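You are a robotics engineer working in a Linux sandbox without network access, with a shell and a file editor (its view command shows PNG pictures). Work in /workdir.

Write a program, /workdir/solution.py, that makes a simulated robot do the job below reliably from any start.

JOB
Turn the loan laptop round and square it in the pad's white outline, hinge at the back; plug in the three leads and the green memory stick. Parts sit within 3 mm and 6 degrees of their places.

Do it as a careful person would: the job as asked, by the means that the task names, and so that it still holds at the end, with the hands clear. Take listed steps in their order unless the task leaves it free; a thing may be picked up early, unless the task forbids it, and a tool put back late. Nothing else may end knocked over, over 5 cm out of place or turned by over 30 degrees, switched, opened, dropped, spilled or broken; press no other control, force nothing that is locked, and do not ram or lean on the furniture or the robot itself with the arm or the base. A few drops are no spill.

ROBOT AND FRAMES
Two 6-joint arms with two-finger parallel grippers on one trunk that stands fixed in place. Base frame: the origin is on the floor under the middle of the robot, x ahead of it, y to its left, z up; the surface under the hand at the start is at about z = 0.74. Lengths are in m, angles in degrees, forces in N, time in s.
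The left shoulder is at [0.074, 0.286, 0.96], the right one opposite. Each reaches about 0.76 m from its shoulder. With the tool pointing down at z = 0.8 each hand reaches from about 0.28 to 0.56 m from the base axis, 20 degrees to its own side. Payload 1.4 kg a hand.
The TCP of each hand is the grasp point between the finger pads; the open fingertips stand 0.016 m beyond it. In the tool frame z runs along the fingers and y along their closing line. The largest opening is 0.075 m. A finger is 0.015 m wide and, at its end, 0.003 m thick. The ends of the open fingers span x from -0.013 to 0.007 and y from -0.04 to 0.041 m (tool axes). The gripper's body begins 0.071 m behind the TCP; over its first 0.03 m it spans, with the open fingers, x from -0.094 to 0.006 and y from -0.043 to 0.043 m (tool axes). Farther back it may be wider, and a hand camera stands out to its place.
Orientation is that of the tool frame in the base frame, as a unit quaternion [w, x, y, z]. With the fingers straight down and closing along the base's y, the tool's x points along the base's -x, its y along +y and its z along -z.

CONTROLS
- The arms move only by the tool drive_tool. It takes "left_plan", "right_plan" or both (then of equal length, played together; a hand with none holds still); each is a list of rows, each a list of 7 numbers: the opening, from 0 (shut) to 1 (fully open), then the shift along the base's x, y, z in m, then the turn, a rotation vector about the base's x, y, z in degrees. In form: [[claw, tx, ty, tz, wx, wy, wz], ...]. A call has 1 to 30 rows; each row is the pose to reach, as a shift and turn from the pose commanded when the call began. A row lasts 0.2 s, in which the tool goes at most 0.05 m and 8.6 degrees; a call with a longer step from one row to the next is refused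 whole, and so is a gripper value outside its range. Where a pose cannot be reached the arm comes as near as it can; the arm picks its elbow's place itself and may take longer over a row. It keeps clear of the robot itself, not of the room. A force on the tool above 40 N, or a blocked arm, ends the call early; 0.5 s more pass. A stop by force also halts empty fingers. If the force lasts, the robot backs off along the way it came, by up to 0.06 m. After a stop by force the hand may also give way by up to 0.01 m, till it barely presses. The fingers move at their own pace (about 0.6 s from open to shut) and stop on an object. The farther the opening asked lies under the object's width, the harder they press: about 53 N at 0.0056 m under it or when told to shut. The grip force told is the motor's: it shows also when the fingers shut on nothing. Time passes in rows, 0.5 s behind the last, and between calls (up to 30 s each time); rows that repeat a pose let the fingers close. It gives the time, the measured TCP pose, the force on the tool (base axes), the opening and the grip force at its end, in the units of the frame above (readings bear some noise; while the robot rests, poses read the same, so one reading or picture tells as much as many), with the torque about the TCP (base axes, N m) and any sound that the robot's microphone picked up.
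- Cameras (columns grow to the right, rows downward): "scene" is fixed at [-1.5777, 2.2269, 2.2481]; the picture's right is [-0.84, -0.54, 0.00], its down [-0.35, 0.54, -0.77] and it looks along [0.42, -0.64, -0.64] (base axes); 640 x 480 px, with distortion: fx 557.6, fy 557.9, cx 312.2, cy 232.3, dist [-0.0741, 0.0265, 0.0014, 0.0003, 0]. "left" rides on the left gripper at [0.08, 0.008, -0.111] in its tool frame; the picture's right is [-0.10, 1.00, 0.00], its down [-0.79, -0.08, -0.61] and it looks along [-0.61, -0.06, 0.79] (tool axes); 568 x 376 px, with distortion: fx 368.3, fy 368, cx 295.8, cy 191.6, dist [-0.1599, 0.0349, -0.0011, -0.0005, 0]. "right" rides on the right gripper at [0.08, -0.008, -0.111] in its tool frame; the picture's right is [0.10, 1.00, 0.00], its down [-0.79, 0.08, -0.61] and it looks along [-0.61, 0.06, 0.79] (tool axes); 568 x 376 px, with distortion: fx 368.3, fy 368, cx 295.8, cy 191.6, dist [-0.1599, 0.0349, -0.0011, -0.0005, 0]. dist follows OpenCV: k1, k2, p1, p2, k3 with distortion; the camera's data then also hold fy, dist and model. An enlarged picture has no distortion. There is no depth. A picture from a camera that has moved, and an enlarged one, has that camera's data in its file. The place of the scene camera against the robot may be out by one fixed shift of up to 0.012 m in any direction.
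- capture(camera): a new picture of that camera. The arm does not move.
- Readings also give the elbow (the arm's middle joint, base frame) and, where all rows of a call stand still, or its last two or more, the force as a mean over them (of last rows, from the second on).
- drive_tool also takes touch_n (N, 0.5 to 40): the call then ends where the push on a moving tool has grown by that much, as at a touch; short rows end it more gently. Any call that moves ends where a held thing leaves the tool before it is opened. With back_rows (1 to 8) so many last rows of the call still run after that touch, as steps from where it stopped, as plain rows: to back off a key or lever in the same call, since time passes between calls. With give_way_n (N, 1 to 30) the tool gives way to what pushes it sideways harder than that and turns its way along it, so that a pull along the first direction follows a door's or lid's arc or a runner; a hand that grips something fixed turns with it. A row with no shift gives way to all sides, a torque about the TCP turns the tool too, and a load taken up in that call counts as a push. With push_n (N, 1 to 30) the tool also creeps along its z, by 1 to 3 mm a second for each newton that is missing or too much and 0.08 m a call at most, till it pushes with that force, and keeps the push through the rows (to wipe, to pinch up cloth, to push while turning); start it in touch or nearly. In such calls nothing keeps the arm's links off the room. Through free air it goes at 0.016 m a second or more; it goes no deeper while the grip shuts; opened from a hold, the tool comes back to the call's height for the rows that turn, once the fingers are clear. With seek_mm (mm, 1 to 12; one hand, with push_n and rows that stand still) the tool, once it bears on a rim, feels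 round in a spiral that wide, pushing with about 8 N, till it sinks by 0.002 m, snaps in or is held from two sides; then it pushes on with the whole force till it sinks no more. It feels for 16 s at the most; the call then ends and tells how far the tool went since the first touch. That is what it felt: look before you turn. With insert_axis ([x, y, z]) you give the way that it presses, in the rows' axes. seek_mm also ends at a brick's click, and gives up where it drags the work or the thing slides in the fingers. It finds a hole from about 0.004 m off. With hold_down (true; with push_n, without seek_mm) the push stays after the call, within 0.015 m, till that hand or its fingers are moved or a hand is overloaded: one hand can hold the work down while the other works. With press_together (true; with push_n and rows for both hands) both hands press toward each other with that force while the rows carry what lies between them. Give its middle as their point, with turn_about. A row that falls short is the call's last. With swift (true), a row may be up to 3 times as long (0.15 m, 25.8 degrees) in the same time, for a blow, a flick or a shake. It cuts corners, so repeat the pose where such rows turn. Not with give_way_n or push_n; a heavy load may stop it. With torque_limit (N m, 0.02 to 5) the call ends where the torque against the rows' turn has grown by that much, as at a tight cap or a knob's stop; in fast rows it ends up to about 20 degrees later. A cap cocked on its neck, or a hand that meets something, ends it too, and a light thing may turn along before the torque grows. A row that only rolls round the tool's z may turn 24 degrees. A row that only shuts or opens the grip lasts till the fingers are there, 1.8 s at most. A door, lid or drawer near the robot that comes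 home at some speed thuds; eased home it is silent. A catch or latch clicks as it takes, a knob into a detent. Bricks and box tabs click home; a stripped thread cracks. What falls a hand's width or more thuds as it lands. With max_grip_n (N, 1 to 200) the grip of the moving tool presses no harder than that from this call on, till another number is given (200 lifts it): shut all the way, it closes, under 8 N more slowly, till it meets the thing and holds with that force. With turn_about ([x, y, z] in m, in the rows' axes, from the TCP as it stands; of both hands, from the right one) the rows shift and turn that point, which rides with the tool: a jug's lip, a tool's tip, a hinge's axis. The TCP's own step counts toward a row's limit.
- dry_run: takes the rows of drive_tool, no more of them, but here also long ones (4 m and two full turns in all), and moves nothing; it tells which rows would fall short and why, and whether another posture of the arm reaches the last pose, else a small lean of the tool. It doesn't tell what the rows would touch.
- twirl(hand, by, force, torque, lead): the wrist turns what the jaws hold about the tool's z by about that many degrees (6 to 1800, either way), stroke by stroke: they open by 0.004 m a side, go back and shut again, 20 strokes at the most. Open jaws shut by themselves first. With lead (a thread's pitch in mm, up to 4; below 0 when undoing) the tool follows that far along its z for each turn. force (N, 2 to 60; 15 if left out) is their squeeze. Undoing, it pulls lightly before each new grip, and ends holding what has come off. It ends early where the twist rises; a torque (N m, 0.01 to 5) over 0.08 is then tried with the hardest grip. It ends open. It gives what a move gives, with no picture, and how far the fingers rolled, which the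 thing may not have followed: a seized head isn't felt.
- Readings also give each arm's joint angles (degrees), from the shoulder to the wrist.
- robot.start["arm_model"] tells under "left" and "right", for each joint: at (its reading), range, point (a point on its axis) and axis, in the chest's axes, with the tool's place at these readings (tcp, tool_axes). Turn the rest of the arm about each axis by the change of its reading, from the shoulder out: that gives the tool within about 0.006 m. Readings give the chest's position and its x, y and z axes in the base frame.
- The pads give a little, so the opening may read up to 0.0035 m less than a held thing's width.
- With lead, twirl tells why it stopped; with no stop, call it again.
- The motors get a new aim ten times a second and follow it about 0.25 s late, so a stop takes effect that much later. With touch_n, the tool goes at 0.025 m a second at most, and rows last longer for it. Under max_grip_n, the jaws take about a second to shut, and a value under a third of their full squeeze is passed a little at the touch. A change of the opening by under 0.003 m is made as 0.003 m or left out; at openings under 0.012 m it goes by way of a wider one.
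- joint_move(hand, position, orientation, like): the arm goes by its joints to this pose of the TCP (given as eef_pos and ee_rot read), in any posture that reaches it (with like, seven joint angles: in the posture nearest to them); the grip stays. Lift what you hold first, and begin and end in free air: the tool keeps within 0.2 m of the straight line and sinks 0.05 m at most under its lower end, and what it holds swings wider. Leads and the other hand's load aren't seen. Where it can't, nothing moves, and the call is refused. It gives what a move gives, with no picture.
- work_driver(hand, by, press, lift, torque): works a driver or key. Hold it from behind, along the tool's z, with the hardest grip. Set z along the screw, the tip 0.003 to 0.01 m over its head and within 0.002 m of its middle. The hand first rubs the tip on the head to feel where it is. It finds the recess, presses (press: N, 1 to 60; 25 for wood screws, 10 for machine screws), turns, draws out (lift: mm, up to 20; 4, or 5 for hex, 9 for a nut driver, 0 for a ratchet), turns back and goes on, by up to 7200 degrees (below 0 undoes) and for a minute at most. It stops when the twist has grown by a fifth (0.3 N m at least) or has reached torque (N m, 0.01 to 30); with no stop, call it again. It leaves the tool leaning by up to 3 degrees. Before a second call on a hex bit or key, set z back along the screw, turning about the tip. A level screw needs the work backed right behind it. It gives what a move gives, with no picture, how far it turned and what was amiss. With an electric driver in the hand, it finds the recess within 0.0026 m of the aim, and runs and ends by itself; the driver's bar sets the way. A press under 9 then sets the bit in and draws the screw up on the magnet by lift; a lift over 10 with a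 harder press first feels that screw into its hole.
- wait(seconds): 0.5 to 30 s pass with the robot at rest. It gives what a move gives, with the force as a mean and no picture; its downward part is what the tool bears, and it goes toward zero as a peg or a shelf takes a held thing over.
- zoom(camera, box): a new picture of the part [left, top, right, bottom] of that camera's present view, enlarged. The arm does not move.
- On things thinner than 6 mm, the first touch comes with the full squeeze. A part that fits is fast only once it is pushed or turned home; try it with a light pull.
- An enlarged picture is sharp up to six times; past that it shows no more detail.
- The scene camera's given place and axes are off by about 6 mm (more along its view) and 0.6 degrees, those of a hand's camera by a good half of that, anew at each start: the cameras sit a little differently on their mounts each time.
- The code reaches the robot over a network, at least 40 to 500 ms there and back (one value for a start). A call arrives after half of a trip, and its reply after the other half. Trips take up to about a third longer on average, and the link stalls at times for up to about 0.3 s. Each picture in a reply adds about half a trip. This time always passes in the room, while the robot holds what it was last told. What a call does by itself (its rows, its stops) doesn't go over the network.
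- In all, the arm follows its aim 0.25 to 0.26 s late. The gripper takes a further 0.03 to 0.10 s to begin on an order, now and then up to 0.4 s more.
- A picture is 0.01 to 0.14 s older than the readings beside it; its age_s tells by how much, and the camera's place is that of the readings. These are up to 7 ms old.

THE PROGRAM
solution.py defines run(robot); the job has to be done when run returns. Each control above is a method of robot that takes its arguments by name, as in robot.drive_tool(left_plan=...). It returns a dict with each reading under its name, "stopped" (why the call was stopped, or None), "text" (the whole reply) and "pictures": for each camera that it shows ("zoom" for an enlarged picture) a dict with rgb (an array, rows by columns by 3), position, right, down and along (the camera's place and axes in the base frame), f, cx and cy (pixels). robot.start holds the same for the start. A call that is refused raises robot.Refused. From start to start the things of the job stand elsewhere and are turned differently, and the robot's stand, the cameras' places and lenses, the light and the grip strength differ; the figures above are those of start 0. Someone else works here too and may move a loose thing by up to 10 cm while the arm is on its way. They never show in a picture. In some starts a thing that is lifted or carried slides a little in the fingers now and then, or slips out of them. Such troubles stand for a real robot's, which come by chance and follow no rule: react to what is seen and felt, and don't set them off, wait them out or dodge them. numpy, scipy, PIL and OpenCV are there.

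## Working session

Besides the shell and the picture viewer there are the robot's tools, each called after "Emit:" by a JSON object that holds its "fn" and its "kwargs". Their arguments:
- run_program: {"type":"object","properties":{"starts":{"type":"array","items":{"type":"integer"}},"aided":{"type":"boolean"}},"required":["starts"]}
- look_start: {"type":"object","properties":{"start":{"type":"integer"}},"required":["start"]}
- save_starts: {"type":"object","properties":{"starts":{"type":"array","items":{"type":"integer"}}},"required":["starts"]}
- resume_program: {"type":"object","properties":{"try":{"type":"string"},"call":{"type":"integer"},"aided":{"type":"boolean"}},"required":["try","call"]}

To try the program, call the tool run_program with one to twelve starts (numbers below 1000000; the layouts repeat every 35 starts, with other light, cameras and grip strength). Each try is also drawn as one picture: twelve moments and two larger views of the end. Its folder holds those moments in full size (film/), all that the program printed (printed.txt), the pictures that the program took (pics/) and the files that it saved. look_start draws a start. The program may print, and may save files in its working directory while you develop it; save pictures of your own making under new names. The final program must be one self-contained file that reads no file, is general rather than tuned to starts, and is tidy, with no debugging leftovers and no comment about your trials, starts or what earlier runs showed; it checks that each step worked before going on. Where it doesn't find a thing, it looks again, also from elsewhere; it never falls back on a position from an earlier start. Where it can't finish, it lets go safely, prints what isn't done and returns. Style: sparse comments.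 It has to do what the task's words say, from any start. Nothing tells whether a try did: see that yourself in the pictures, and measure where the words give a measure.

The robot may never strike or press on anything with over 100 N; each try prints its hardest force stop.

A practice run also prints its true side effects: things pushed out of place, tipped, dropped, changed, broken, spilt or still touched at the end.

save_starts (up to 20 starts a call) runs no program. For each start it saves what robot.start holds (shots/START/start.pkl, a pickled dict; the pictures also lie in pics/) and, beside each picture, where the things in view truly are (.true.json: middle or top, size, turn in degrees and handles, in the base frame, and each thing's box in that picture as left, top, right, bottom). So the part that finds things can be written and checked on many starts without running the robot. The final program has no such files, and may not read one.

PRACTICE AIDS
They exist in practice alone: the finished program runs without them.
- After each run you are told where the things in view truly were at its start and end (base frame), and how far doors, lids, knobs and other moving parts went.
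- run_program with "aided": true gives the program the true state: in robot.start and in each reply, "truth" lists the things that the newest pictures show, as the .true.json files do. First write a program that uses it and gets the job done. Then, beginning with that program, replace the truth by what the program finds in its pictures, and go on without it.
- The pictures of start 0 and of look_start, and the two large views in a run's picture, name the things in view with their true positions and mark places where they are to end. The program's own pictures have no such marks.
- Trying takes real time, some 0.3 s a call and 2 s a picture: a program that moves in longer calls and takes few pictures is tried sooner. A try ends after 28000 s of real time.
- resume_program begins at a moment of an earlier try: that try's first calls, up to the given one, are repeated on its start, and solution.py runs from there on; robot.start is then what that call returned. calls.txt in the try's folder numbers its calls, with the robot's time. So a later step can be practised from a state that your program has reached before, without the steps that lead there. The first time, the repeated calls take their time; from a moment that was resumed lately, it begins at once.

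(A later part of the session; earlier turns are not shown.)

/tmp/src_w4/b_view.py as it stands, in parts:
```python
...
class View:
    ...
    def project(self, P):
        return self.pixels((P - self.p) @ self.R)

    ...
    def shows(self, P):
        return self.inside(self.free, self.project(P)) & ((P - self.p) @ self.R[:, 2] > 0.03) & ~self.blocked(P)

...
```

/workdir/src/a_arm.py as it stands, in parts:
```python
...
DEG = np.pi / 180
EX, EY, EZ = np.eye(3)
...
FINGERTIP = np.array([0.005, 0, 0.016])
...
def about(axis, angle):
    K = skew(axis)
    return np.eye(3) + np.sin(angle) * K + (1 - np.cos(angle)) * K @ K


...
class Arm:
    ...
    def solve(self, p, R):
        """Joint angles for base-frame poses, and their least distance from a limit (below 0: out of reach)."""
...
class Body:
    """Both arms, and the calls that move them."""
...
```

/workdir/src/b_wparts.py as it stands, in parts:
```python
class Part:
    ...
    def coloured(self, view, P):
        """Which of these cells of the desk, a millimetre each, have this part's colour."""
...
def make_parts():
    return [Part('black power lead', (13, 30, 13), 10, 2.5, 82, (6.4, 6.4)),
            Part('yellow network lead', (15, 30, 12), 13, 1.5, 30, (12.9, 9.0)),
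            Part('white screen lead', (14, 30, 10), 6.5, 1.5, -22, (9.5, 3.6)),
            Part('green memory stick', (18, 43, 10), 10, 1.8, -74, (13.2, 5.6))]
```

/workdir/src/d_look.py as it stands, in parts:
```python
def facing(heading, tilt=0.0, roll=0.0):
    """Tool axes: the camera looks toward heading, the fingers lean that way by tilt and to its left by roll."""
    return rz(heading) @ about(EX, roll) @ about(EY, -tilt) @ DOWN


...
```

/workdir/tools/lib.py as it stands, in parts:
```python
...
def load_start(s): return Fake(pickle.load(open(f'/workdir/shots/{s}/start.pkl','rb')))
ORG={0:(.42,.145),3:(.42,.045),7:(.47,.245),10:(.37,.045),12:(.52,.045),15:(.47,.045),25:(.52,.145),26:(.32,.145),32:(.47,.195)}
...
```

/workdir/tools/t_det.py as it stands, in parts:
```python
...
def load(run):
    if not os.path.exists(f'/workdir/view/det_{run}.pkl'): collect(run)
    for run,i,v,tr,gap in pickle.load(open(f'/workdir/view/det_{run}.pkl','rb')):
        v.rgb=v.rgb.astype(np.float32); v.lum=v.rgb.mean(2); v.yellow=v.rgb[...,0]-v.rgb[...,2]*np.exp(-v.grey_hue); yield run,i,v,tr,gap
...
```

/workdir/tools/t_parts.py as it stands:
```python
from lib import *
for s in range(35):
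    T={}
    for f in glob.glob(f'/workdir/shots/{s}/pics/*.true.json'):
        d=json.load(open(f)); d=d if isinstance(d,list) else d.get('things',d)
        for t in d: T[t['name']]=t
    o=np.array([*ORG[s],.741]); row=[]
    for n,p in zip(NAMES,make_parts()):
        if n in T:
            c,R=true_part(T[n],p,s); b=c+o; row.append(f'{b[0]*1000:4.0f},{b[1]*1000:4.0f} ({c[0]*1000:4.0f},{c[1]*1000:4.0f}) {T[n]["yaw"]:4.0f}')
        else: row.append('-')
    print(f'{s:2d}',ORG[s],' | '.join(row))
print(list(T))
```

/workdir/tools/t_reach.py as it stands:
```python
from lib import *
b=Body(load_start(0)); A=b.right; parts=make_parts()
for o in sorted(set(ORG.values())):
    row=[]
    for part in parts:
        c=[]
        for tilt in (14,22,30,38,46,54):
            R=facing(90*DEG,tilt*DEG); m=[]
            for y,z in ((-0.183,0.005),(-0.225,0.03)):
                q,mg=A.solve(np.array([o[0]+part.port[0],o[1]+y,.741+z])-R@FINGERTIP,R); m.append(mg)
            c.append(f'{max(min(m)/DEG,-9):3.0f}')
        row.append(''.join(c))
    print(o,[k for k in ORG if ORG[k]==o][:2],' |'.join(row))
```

```bash
cd /workdir && cat tools/mont.py && ./py tools/t_det.py && ./py tools/t_parts.py && ./py tools/t_reach.py && ./py - <<'E'
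import cv2,numpy as np
n=['025_start0_215','025_start0_230','025_start21_160','025_start21_165','025_start21_175','025_start26_173','025_start5_101','025_start7_220','025_start7_243']
ims=[cv2.imread(f'/workdir/view/d_{k}.png') for k in n]
for k,i in zip(n,ims): cv2.putText(i,k,(3,18),0,0.6,(0,255,255),2)
cv2.imwrite('/workdir/view/m.png',np.vstack([np.hstack(ims[i:i+3]) for i in (0,3,6)]))
E
```

```text
import sys,cv2,numpy as np
def mont(imgs,cols,w=None,labels=None):
    if w: imgs=[cv2.resize(i,(w,int(i.shape[0]*w/i.shape[1])),interpolation=cv2.INTER_AREA) for i in imgs]
    H=max(i.shape[0] for i in imgs);W=max(i.shape[1] for i in imgs)
    rows=(len(imgs)+cols-1)//cols
    M=np.zeros((rows*H,cols*W,3),np.uint8)
    for k,i in enumerate(imgs):
        r,c=divmod(k,cols);M[r*H:r*H+i.shape[0],c*W:c*W+i.shape[1]]=i
        if labels: cv2.putText(M,str(labels[k]),(c*W+4,r*H+16),0,0.5,(0,255,255),1)
    return M
def bright(i): return (255*(i/255.)**0.7).astype(np.uint8)
if __name__=='__main__':
    out,cols,w=sys.argv[1],int(sys.argv[2]),int(sys.argv[3])
    fs=sys.argv[4:]
    cv2.imwrite(out,mont([bright(cv2.imread(f))[::-1,::-1].copy() for f in fs],cols,w,[f.split('/')[-1][:-4] for f in fs]))
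025_start5 101 0.0 true [ 115. -301.    5.] -6 shown False
      [ 348.7 -447.2    5.7] 13 0.4 -0.17
      [ 349.6 -444.8    5.8] -178 0.52 0.01
      [ 112.9 -312.7    5.5] -23 0.54 0.11
      [ 112.6 -313.1    5.5] 157 0.57 0.69
025_start0 215 0.0 true [ -12.2 -343.3    4. ] 5 shown False
      [ 119.6 -315.6    4. ] 77 0.25 -0.01
      [ 119.8 -315.6    4. ] -102 0.21 -0.2
      [ 119.2 -235.5    4. ] 90 0.5 0.4
      [ 117.8 -235.5    4. ] -90 0.54 -0.12
025_start0 230 0.0 true [ -12.2 -343.3    4. ] 5 shown False
      [ 218.4 -353.4    4. ] 82 0.37 -0.12
      [ 214.1 -352.6    3.9] -99 0.35 -0.06
      [ 137.6 -326.6    4. ] 57 0.46 -0.03
      [ 139.2 -327.6    4.1] -123 0.44 -0.01
      [ 124.3 -235.5    4. ] 90 0.43 0.25
      [ 126.  -235.5    4. ] -90 0.48 -0.24
025_start0 238 0.0361 true [ -12.2 -343.3    4. ] 5 shown True
      [ -12.8 -341.9    3.1] 5 0.71 0.22
      [ -12.9 -341.     3.2] -175 0.65 0.04
      [ -33.8 -292.8    4. ] 9 0.07 0.01
      [ -33.9 -292.5    4. ] -171 0.03 0.05
      [-222.3 -276.3    4. ] 2 0.0 -1.35
      [-220.8 -276.4    3.9] -178 0.0 -1.31
      [  31.3 -264.1    4.1] -12 0.28 -0.05
      [  31. -265.    4.] 167 0.24 -0.65
      [  76.4 -253.6    4.1] 59 0.18 0.04
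      [  79.8 -255.5    4.1] -119 0.2 0.08
      [ 148.1 -252.3    3.6] 90 0.37 -0.04
      [ 150.5 -252.6    3.7] -90 0.37 -1.09
025_start0 246 0.0361 true [ -12.2 -343.3    4. ] 5 shown True
      [   5.  -390.3    4. ] -46 0.13 -0.8
      [   4.7 -390.6    4. ] 137 0.17 -0.03
      [ -12.5 -341.     3.3] 5 0.63 0.15
      [ -13.1 -339.4    3.3] -172 0.64 0.04
      [ -33.4 -294.8    4. ] 2 0.36 0.06
      [ -33.4 -294.7    4. ] -178 0.35 0.0
      [  33.8 -269.7    4. ] -6 0.14 -0.15
      [  33.9 -268.8    4.1] 175 0.11 -0.5
      [  78.  -253.9    4.2] 53 0.28 0.04
      [  80.6 -255.7    4.1] -128 0.28 0.03
      [ 148.8 -242.5    4.3] 84 0.15 -0.09
      [ 148.2 -243.2    4.2] -93 0.11 -0.25
025_start0 264 0.0 true [ -12.2 -343.3    4. ] 5 shown False
      [ 220.  -354.     4.1] 84 0.44 -0.07
      [ 222.3 -354.2    4.2] -97 0.51 -0.04
      [ 134.1 -324.9    4. ] 56 0.55 -0.02
      [ 139.1 -328.1    4.1] -122 0.42 -0.02
      [ 125.2 -235.6    4. ] 90 0.5 0.3
      [ 126.2 -235.6    4.1] -90 0.55 -0.27
025_start0 279 0.0 true [ -12.2 -343.3    4. ] 5 shown False
      [ 130.9 -323.     4. ] 57 0.52 0.01
      [ 133.2 -324.5    4.1] -123 0.51 -0.03
      [ 124.5 -235.6    4. ] 90 0.53 0.19
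      [ 125.2 -235.6    4. ] -90 0.55 -0.27
025_start26 173 0.0 true [ -37.8 -278.3    4. ] -8 shown True
      [ -39.6 -273.8    4. ] -6 0.67 -0.58
      [ -39.5 -269.     4. ] 177 0.35 -0.01
      [ -37.9 -243.9    3.9] -4 0.27 0.01
      [ -36.8 -237.2    4. ] 173 0.16 -0.03
      [  41.9 -233.6    4. ] -55 0.13 -0.32
      [  43.3 -232.8    4. ] 127 0.07 -0.59
      [  87.  -176.1    5. ] -31 0.11 -0.28
      [  86.6 -175.8    5. ] 148 0.12 -0.23
      [134.6 -89.4   5. ] 65 0.14 -0.02
      [133.1 -88.7   5. ] -115 0.07 -0.39
025_start21 150 0.035 true [ 134. -326.    5.] 2 shown True
      [ 127.5 -323.     5.3] -63 0.18 -0.59
      [ 132.  -321.     5.5] 118 0.11 -0.87
025_start21 160 0.0 true [ 134. -326.    5.] 2 shown True
025_start21 165 0.0 true [ 134. -326.    5.] 2 shown False
      [ 285.4 -531.7    5.6] 19 0.95 -0.31
      [ 285.8 -533.     5.6] -153 0.65 0.2
025_start21 170 0.0 true [ 134. -326.    5.] 2 shown False
025_start21 175 0.0 true [ 134. -326.    5.] 2 shown True
      [ 134.8 -327.1    5.5] 8 0.76 0.89
      [ 134.8 -326.1    5.4] -172 0.83 0.16
025_start21 178 0.0 true [ 134. -326.    5.] 2 shown True
      [ 134.2 -326.2    5.5] -2 0.79 1.02
      [ 134.2 -332.2    5.5] 177 0.49 0.65
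025_start21 181 0.0 true [ 134. -326.    5.] 2 shown True
      [ 134.  -326.3    5.4] -1 0.91 0.0
      [ 134.  -326.5    5.3] 179 0.9 -0.81
025_start21 184 0.0 true [ 134. -326.    5.] 2 shown False
025_start21 187 0.0 true [ 134. -326.    5.] 2 shown True
      [ 133.8 -326.4    5.5] -1 0.84 1.03
      [ 133.8 -326.1    5.5] 179 0.74 -0.17
025_start21 190 0.0 true [ 134. -326.    5.] 2 shown True
      [ 202.5 -414.1    5.4] -51 0.34 -0.18
      [ 205.8 -411.3    5.5] 129 0.31 0.39
      [ 347.  -330.1    6. ] -1 0.36 -0.04
      [ 347. -330.    6.] 179 0.36 -0.02
025_start7 220 0.035 true [  89. -235.    7.] 24 shown True
      [  89.6 -232.4    4.6] 22 0.99 0.0
      [  89.6 -232.4    4.6] -157 0.98 -0.79
      [307.9 -60.8   5.6] -45 0.42 0.58
      [307.5 -61.2   5.5] 135 0.42 0.55
025_start7 243 0.035 true [  89. -235.    7.] 24 shown True
      [  94.3 -247.2    5.7] 18 0.42 0.2
      [  93.9 -245.4    5.8] -161 0.48 0.26
      [  85.3 -217.6    6.5] -73 0.09 -0.32
      [  85.7 -217.5    6.5] 107 0.09 -0.28
 0 (0.42, 0.145)  568,-190 ( 148,-335)    2 |  502,-154 (  82,-299)    6 |  408,-198 ( -12,-343)    5 |  299,-215 (-121,-360)    7
 1 (0.37, 0.195)  472,-124 ( 102,-319)    1 |  382, -87 (  12,-282)   -7 |  347, -88 ( -23,-283)    1 |  268,-131 (-102,-326)  -12
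 2 (0.37, 0.195)  467,-106 (  97,-301)   -4 |  429,-139 (  59,-334)    4 |  373,-141 (   3,-336)    6 |  306,-188 ( -64,-383)  -34
 3 (0.42, 0.045)  524,-237 ( 104,-282)   -6 |  484,-298 (  64,-343)   -8 |  380,-253 ( -40,-298)   -2 |  277,-267 (-143,-312)    4
 4 (0.37, 0.145)  511,-140 ( 141,-285)    6 |  407,-202 (  37,-347)   -2 |  358,-150 ( -12,-295)    0 |  290,-171 ( -80,-316)  -13
 5 (0.37, 0.195)  485,-106 ( 115,-301)   -6 |  423,-120 (  53,-315)    6 |  374,-109 (   4,-304)   -8 | -
 6 (0.37, 0.245)  503, -87 ( 133,-332)   -1 |  398, -77 (  28,-322)   -6 |  348, -28 ( -22,-273)    0 |  303, -97 ( -67,-342)   22
 7 (0.47, 0.245)  624, -51 ( 154,-296)    4 |  479, -37 (   9,-282)   -8 |  427, -74 ( -43,-319)   -6 |  387,-132 ( -83,-377)   20
 8 (0.37, 0.245)  485, -36 ( 115,-281)   -3 |  437, -52 (  67,-297)    6 |  370, -38 (  -0,-283)    2 |  262, -46 (-108,-291)   29
 9 (0.37, 0.195)  484, -77 ( 114,-272)   -8 |  422,-121 (  52,-316)   -3 |  369, -94 (  -1,-289)   -3 |  224,-157 (-146,-352)   29
10 (0.37, 0.045)  479,-269 ( 109,-314)    7 |  436,-302 (  66,-347)    7 |  343,-297 ( -27,-342)    6 |  233,-245 (-137,-290)  -16
11 (0.47, 0.095)  578,-205 ( 108,-300)   -5 |  538,-236 (  68,-331)    5 |  468,-219 (  -2,-314)    1 |  358,-271 (-112,-366)  -14
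12 (0.52, 0.045)  674,-258 ( 154,-303)    0 |  536,-250 (  16,-295)   -2 |  489,-279 ( -31,-324)    4 |  395,-255 (-125,-300)  -16
13 (0.47, 0.145) - |  519,-155 (  49,-300)    3 |  455,-200 ( -15,-345)   -6 |  287,-174 (-183,-319)   12
14 (0.37, 0.195)  507, -88 ( 137,-283)   -1 |  436,-136 (  66,-331)   -8 |  385, -74 (  15,-269)   -6 |  300,-159 ( -70,-354)   35
15 (0.47, 0.045)  611,-268 ( 141,-313)    2 |  516,-241 (  46,-286)    4 |  445,-283 ( -25,-328)   -1 |  386,-235 ( -84,-280)   32
16 (0.37, 0.095) - |  440,-225 (  70,-320)   -3 |  372,-248 (   2,-343)    4 |  218,-224 (-152,-319)   11
17 (0.42, 0.195)  572, -86 ( 152,-281)    8 |  447,-111 (  27,-306)    0 |  369,-127 ( -51,-322)    7 |  312,-155 (-108,-350)  -25
18 (0.37, 0.145)  493,-189 ( 123,-334)   -2 |  422,-132 (  52,-276)    0 |  349,-137 ( -21,-282)    7 | -
19 (0.47, 0.095)  625,-232 ( 155,-327)    7 |  527,-236 (  57,-331)    0 |  462,-189 (  -8,-284)    2 |  329,-180 (-141,-275)   -1
20 (0.42, 0.145)  567,-177 ( 147,-322)   -7 |  429,-159 (   9,-304)   -6 |  381,-195 ( -39,-340)    6 |  289,-202 (-131,-347)   23
21 (0.42, 0.245)  556, -78 ( 136,-323)    4 |  430, -74 (  10,-319)    6 | - | -
22 (0.37, 0.145)  456,-172 (  86,-317)    2 |  388,-193 (  18,-338)   -7 |  345,-127 ( -25,-272)    8 |  299,-224 ( -71,-369)  -28
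23 (0.37, 0.095)  492,-237 ( 122,-332)   -1 |  396,-213 (  26,-308)    4 |  328,-206 ( -42,-301)   -5 |  233,-184 (-137,-279)  -35
24 (0.37, 0.245)  462, -92 (  92,-337)   -3 |  419, -53 (  49,-298)   -4 | - | -
25 (0.52, 0.145)  606,-157 (  86,-302)    0 |  569,-158 (  49,-303)    5 |  501,-174 ( -19,-319)    4 |  410,-190 (-110,-335)  -16
26 (0.32, 0.145)  415,-174 (  95,-319)    5 |  337,-190 (  17,-335)   -5 |  282,-133 ( -38,-278)   -8 |  254,-209 ( -66,-354)    6
27 (0.47, 0.145)  617,-129 ( 147,-274)   -2 |  483,-190 (  13,-335)   -4 |  448,-148 ( -22,-293)    1 |  411,-153 ( -59,-298)    4
28 (0.42, 0.245)  505, -78 (  85,-323)   -6 |  468, -55 (  48,-300)   -4 |  405, -41 ( -15,-286)    7 |  267, -74 (-153,-319)    9
29 (0.47, 0.145)  565,-156 (  95,-301)    0 |  506,-170 (  36,-315)    5 |  470,-182 (  -0,-327)    1 |  409,-147 ( -61,-292)   -8
30 (0.37, 0.195)  489,-143 ( 119,-338)   -7 |  426,-147 (  56,-342)   -2 |  335,-138 ( -35,-333)    2 |  263,-173 (-107,-368)  -24
31 (0.37, 0.145)  507,-164 ( 137,-309)    5 |  401,-134 (  31,-279)   -8 |  342,-132 ( -28,-277)    3 |  250,-168 (-120,-313)   21
32 (0.47, 0.195)  605,-101 ( 135,-296)    3 |  536, -96 (  66,-291)    8 |  449,-123 ( -21,-318)    7 |  358,-133 (-112,-328)  -33
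33 (0.42, 0.195)  504,-103 (  84,-298)    6 |  432,-129 (  12,-324)   -3 |  391,-106 ( -29,-301)    4 | -
34 (0.42, 0.145)  532,-129 ( 112,-274)    5 |  478,-183 (  58,-328)    0 |  383,-128 ( -37,-273)    1 |  305,-158 (-115,-303)   11
['loan laptop', 'black power plug', 'yellow network plug', 'white screen plug', 'green memory stick', 'loan laptop lid', 'white screen lead']
(0.32, 0.145) [26]  51 58 58 54 45 37 | 58 58 53 48 44 38 | 53 47 41 36 31 28 | 43 37 30 25 20 15
(0.37, 0.045) [10]  46 43 40 37 33 28 | 49 45 42 38 34 28 | 51 48 44 40 35 28 | 39 35 33 30 28 27
(0.37, 0.095) [16, 23]  46 50 48 45 43 35 | 54 53 50 48 43 35 | 56 52 48 45 42 35 | 45 40 35 32 29 27
(0.37, 0.145) [4, 18]  44 50 55 53 45 36 | 52 58 58 54 45 37 | 58 58 52 48 44 38 | 53 46 41 35 31 27
(0.37, 0.195) [1, 2]  32 43 52 55 47 39 | 49 57 63 56 48 40 | 55 64 59 53 48 42 | 61 55 48 41 36 31
(0.37, 0.245) [6, 8]   8 27 40 50 49 42 | 35 47 57 58 51 44 | 50 61 67 60 53 46 | 57 65 57 49 43 37
(0.42, 0.045) [3]  38 41 39 36 32 28 | 46 43 40 37 33 28 | 49 45 42 38 34 28 | 50 47 44 40 35 28
(0.42, 0.145) [0, 20]  23 34 42 48 44 36 | 44 51 55 53 45 36 | 52 59 58 54 45 37 | 58 57 52 47 43 38
(0.42, 0.195) [17, 33]  -6 19 31 40 46 38 | 33 44 52 55 47 39 | 49 57 63 56 48 40 | 56 64 59 53 47 42
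(0.42, 0.245) [21, 28]  -9 -9 14 29 39 41 | 10 28 41 50 49 42 | 36 48 58 58 51 44 | 51 62 67 60 53 47
(0.47, 0.045) [15]  18 25 30 33 32 28 | 39 41 39 36 32 28 | 46 43 40 37 33 28 | 49 45 42 38 34 28
(0.47, 0.095) [11, 19]  -0 15 24 30 35 34 | 37 42 46 44 41 35 | 47 50 48 46 43 35 | 54 53 51 48 43 35
(0.47, 0.145) [13, 27]  -9 -9 13 23 31 36 | 24 34 43 49 44 36 | 44 51 55 53 45 36 | 52 59 59 54 46 37
(0.47, 0.195) [32]  -9 -9 -9 10 23 31 | -2 20 32 41 46 38 | 33 44 53 55 47 39 | 49 57 63 56 48 40
(0.47, 0.245) [7]  -9 -9 -9 -9  8 22 | -9 -9 16 30 40 41 | 11 29 41 51 49 42 | 36 48 58 58 51 44
(0.52, 0.045) [12]  -9 -9 -9 -9 -9 -9 | 19 26 31 34 32 28 | 39 41 39 36 32 28 | 46 43 40 37 33 28
(0.52, 0.145) [25]  -9 -9 -9 -9 -9 -9 | -9 -5 15 25 32 36 | 25 35 43 50 44 36 | 45 51 55 53 45 37
```

View /workdir/view/m.png

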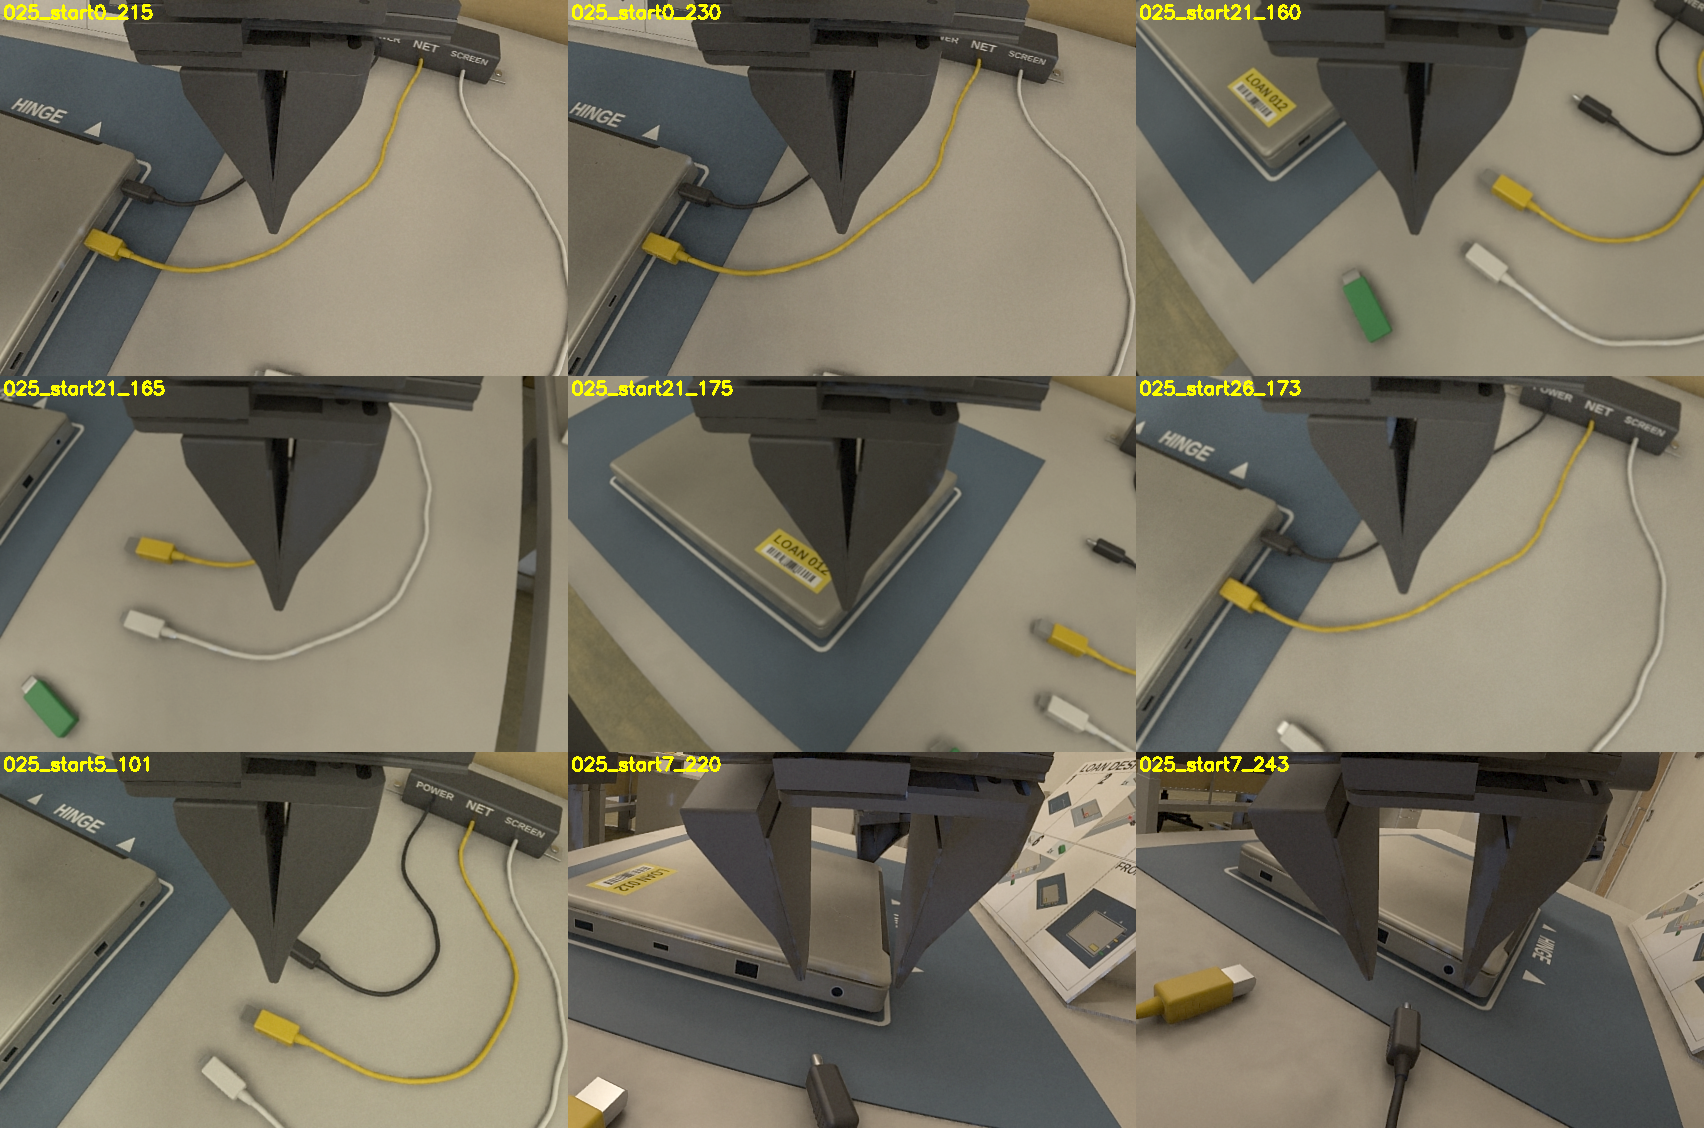

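```bash
cd /workdir && cat > /tmp/a.py <<'E'
from t_det import *
p=make_parts()[0]
for _,i,v,tr,gap in load('025_start21'):
    if i==160:
        t=tr['black']; steps=np.arange(-0.06,0.06,0.001)
        P=np.stack(np.broadcast_arrays(t[0][0]+steps[None],t[0][1]+steps[:,None],p.half[2]),-1)
        c=p.coloured(v,P); seen=v.shows(P)
        flat = cv2.remap(v.rgb, v.project(P).astype(np.float32), None, cv2.INTER_LINEAR, None, cv2.BORDER_REPLICATE)
        print(v.grey_hue,v.pad_hue,v.level,flat[60,60],flat[60,80], c[45:75,53:67].mean(), seen[45:75,53:67].mean(), v.project(t[0]))
        print(seen[::6,::6]*1+c[::6,::6]*2)
E
./py /tmp/a.py
cat > /tmp/b.py <<'E'
from lib import *
b=Body(load_start(0)); A=b.right; parts=make_parts()
for o in [(.42,.195),(.42,.245),(.47,.045),(.47,.095),(.47,.145),(.47,.195),(.47,.245),(.52,.045),(.52,.145)]:
    row=[]
    part=parts[0]
    for tilt in (22,30,38):
        c=[]
        for tw in (0,5,10,15,20,25):
            R=about(EY,-tw*DEG)@facing(90*DEG,tilt*DEG); m=[]
            for y,z in ((-0.181,0.005),(-0.225,0.03)):
                q,mg=A.solve(np.array([o[0]+part.port[0],o[1]+y,.741+z])-R@FINGERTIP,R); m.append(mg)
            c.append(f'{max(min(m)/DEG,-9):3.0f}')
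        row.append(''.join(c))
    print(o,[k for k in ORG if ORG[k]==o][:2],' |'.join(row))
E
./py /tmp/b.py; ./sh 025_start12 1 400 | grep -n -A45 "===== black" | head -90
```

```text
-0.28985873 0.1387079 51.666668 [42.1 40.  33.7] [124.1 115.1  93. ] 1.0 1.0 [109.9 265.4]
[[1 1 1 1 1 1 1 1 1 1 3 1 1 1 1 1 1 1 1 1]
 [1 1 1 1 1 1 1 1 1 1 3 1 1 1 1 1 1 1 1 1]
 [1 1 1 1 1 1 1 1 1 3 3 1 1 1 1 1 1 1 1 1]
 [1 1 1 1 1 1 1 1 1 3 3 1 1 1 1 1 1 1 1 1]
 [1 1 1 1 1 1 1 1 1 3 3 1 1 1 1 1 1 1 1 1]
 [1 1 1 1 1 1 1 1 1 1 3 1 1 1 1 1 1 1 1 1]
 [1 1 1 1 1 1 1 1 1 3 3 1 1 1 1 1 1 1 1 1]
 [1 1 1 1 1 1 1 1 1 3 3 3 1 1 1 1 1 1 1 1]
 [1 1 1 1 1 1 1 1 1 3 3 3 1 1 1 1 1 1 1 1]
 [1 1 1 1 1 1 1 1 3 3 3 3 1 1 1 1 1 1 1 1]
 [1 1 1 1 1 1 1 1 3 3 3 3 1 1 1 1 1 1 1 1]
 [1 1 1 1 1 1 1 1 3 3 3 3 1 1 1 1 1 1 1 1]
 [1 1 1 1 1 1 1 1 1 3 3 3 1 1 1 1 1 1 1 1]
 [1 1 1 1 1 1 1 1 1 3 1 1 1 1 1 1 1 1 1 1]
 [1 1 1 1 1 1 1 1 1 1 1 1 1 1 1 1 1 1 1 1]
 [1 1 1 1 1 1 1 1 1 1 1 1 1 1 1 1 1 1 1 1]
 [1 1 1 1 1 1 1 1 1 1 1 1 1 1 1 0 0 0 0 0]
 [1 1 1 1 1 1 1 1 1 1 1 1 1 1 0 0 0 0 0 0]
 [1 1 1 1 1 1 1 1 1 1 1 1 1 0 0 0 0 0 0 0]
 [0 0 1 1 1 1 1 1 1 1 1 1 0 0 0 0 0 0 0 0]]
(0.42, 0.195) [17, 33]  18 30 40 48 55 59 | 31 40 49 56 58 57 | 40 48 56 57 56 56
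(0.42, 0.245) [21, 28]  -9  9 24 34 42 49 | 13 26 36 44 51 57 | 28 38 45 52 58 60
(0.47, 0.045) [15]  25 37 40 41 41 40 | 30 38 38 38 38 38 | 33 35 35 35 35 35
(0.47, 0.095) [11, 19]  15 30 41 46 46 46 | 24 36 44 44 44 44 | 30 41 42 42 42 42
(0.47, 0.145) [13, 27]  -9 17 30 41 49 51 | 12 27 38 47 50 49 | 23 35 44 49 48 48
(0.47, 0.195) [32]  -9 -9 14 28 38 46 | -9 13 27 37 46 53 | 10 25 36 44 52 53
(0.47, 0.245) [7]  -9 -9 -9  4 20 31 | -9 -9  7 22 33 41 | -9  7 22 33 41 48
(0.52, 0.045) [12]  -9 -1 21 35 39 39 | -9  9 26 37 37 37 | -9 13 29 34 34 34
(0.52, 0.145) [25]  -9 -9 -9 13 27 37 | -9 -9  6 23 35 44 | -9 -9 17 30 40 46
12:148 ===== black power lead
13- fit 167 black 0.91 [ 0.1 1.7 -0.8] [-0.1 -0.1 1. ]
14-167 hover [ 147.5 -302.5 5.5] ([ 154.5, -298.8, 3.9], -1) ([ 154., -303., 5.], 0.0, 90) (30, -21, False)
15-171 take True 0.0123 [ 154.6 -302.5 1.2]
16- fit 183 black 0.94 [-0.2 0.5 0.1] [ 0. -0. 0.3]
17-183 hover [ 82. -207. 6.5] ([ 102. , -225. , 5.3], 15) ([ 102., -228., 7.], 15.0, 91) (30, -15, False)
18-187 take True 0.0122 [ 98.9 -229.7 -1.4]
19-195 hover [ 82. -207. 6.5] None ([ 140., -248., 5.], -9.0, 90) (30, -9, False)
20-Trouble: the black power lead could not be found and picked up
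21:205 ===== black power lead
22- fit 224 black 0.91 [-0.1 1.1 -0.3] [-0. -0. 0.4]
23-224 hover [ 134.7 -249.5 5.5] ([ 139.4, -246. , 5.1], -10) ([ 140., -248., 5.], -9.0, 90) (42, -9, False)
24-Trouble: a place is out of the right hand's reach
25:229 ===== black power lead
26- fit 248 black 0.89 [-0.2 1.1 -0.3] [-0. -0. 0.5]
27-248 hover [ 133.8 -251. 5.7] ([ 139.6, -245.6, 5. ], -9) ([ 140., -248., 5.], -9.0, 90) (42, -9, False)
28-Trouble: a place is out of the right hand's reach
29:253 ===== black power lead
30- fit 272 black 0.91 [-0.2 1.6 -0.4] [-0. -0. 1.2]
31-272 hover [ 135.2 -249.3 5.5] ([ 139.4, -245.9, 5.1], -9) ([ 140., -248., 5.], -9.0, 90) (42, -9, False)
32-Trouble: a place is out of the right hand's reach
33-277 ===== yellow network lead
34- fit 296 yellow 1.0 [ 0. -0.6 0.5] [ 0.1 0. -0.2]
35-296 hover [ 15.8 -294.6 4.7] ([ 15.5, -293. , 4.7], -2) ([ 15.9, -295.5, 5. ], -2.0, 90) (30, 0, False)
36-300 take True 0.0141 [ 14. -300. -1.9]
37-301 held [ 14.4 -293. 4.7] ([ 15.9, -295.5, 5. ], -3.0, 90) nose [ -13.2 -104.8 -4.9]
38- fit 302 yellow 1.0 [0. 0.7 0.1] [ 0.1 0. -0. ]
39-302 gauged [ 15. -291.8 4.8] ([ 15.9, -295.5, 5. ], -3.0, 90)
40-305 held [ 28.1 -215. 13.2] ([ 29. , -218.5, 13. ], 0.0, 90) nose [ -1.2 -28. 1.8]
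41-310 held [ 27.4 -195.2 13.8] ([ 28. , -198.5, 14. ], -1.0, 90) nose [-2. -7.6 3. ]
42-315 lined [0. 0.] [-1.1 0.8 -2. ]
43-316 F 2 [-0.4 4.7 0.4] [-0.6 -1.1 -3.1] [-2.1 1.4 1.7] []
44-317 F 4 [-0.7 7.6 -0.1] [-2.7 -3.8 0.2] [0.2 0.5 0.2] []
45-318 F 6 [-0.3 11.4 0.4] [-5.3 -6.5 0.7] [-0.1 3.2 0.6] []
46-319 F 9 [-0.3 14.3 1.1] [ 4.1 -9.1 1.8] [1.8 6.2 2.8] []
47-320 F 12 [-0.5 18.2 1.2] [ -1.1 -11.2 -0.5] [2. 8.6 7.2] []
48-321 F 15 [-0.8 21.7 1.5] [ -4.8 -15.7 1. ] [ 0. 12.3 5.9] ['snap']
49-322 F 0 [-0.1 15.5 0.1] [-4.3 -1.7 -1.4] [-0.6 1.1 1.1] []
50-322 PRESS yellow IN [-0.4 1.2] [-0.1 15.5 0.1]
51- fit 328 yellow 0.97 [ 0. 0.8 -0.2] [-0. 0.4 0.6]
52-328 seen_home yellow True ([ 30. , -176.5, 11. ], 0.0, 90)
53-328 ===== white screen lead
54- fit 347 white 0.89 [0.4 0.1 0.4] [-0.2 0. -2. ]
55-347 hover [ -31.9 -324. 3.9] ([ -31.8, -322.3, 3.8], 4) ([ -31.1, -324.3, 4. ], 4.0, 90) (30, 0, False)
56-351 take True 0.0129 [ -33.1 -327.2 -1.8]
57-352 held [ -33.4 -322.4 3.8] ([ -32.1, -324.3, 4. ], 4.0, 90) nose [ -10.4 -139.8 -5.9]
58- fit 353 white 0.31 [-0. -0.1 -0. ] [-0. -0. 0.]
59-353 gauged [ -32.9 -321.9 3.7] ([ -32.1, -324.3, 4. ], 4.0, 90)
60-356 held [ -24.8 -210.2 11. ] ([ -24. , -214.3, 11. ], -1.0, 90) nose [ -1.6 -29.6 -0.7]
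61-361 held [ -22.8 -188.7 14.5] ([ -22. , -192.3, 15. ], -1.0, 90) nose [-0.1 -7. 3.7]
62-366 lined [0. 0.] [-0.8 1. -1.3]
63-367 F 2 [0.4 2.4 0.4] [ 1.3 -0.2 -1.8] [1.6 0.6 0.7] []
64-368 F 4 [0.3 4.7 0.3] [ 0.1 -3.8 1.5] [-1.2 2. 1. ] []
65-369 F 6 [0.3 5.8 0.7] [ 0.5 -6.5 0.6] [0. 4.3 1.2] []
66-370 F 9 [0.4 6.9 0.7] [-1.4 -9.4 0.5] [0.7 5.8 1.8] []
67-371 F 12 [-0.2 10.1 1.3] [ 0.6 -11. -0.5] [0.8 9.2 5.4] []
68-372 F 15 [-0.5 14.7 1.4] [ -3.4 -15.4 1.9] [-0.1 12. 5.3] ['snap']
69-373 F 0 [-0.3 9.5 0.3] [-0.2 -2.1 1.1] [ 1.3 -0.3 2.5] []
70-373 PRESS white IN [0.4 1.3] [-0.3 9.5 0.3]
71- fit 379 white 0.91 [-0. -0.3 0.1] [-0.1 -0.2 0. ]
72-379 seen_home white True ([ -22. , -176.2, 11. ], 0.0, 90)
73-379 ===== green memory stick
74- fit 393 green 1.0 [-0.1 -0.5 0.5] [ 0.5 -0. 0.1]
```

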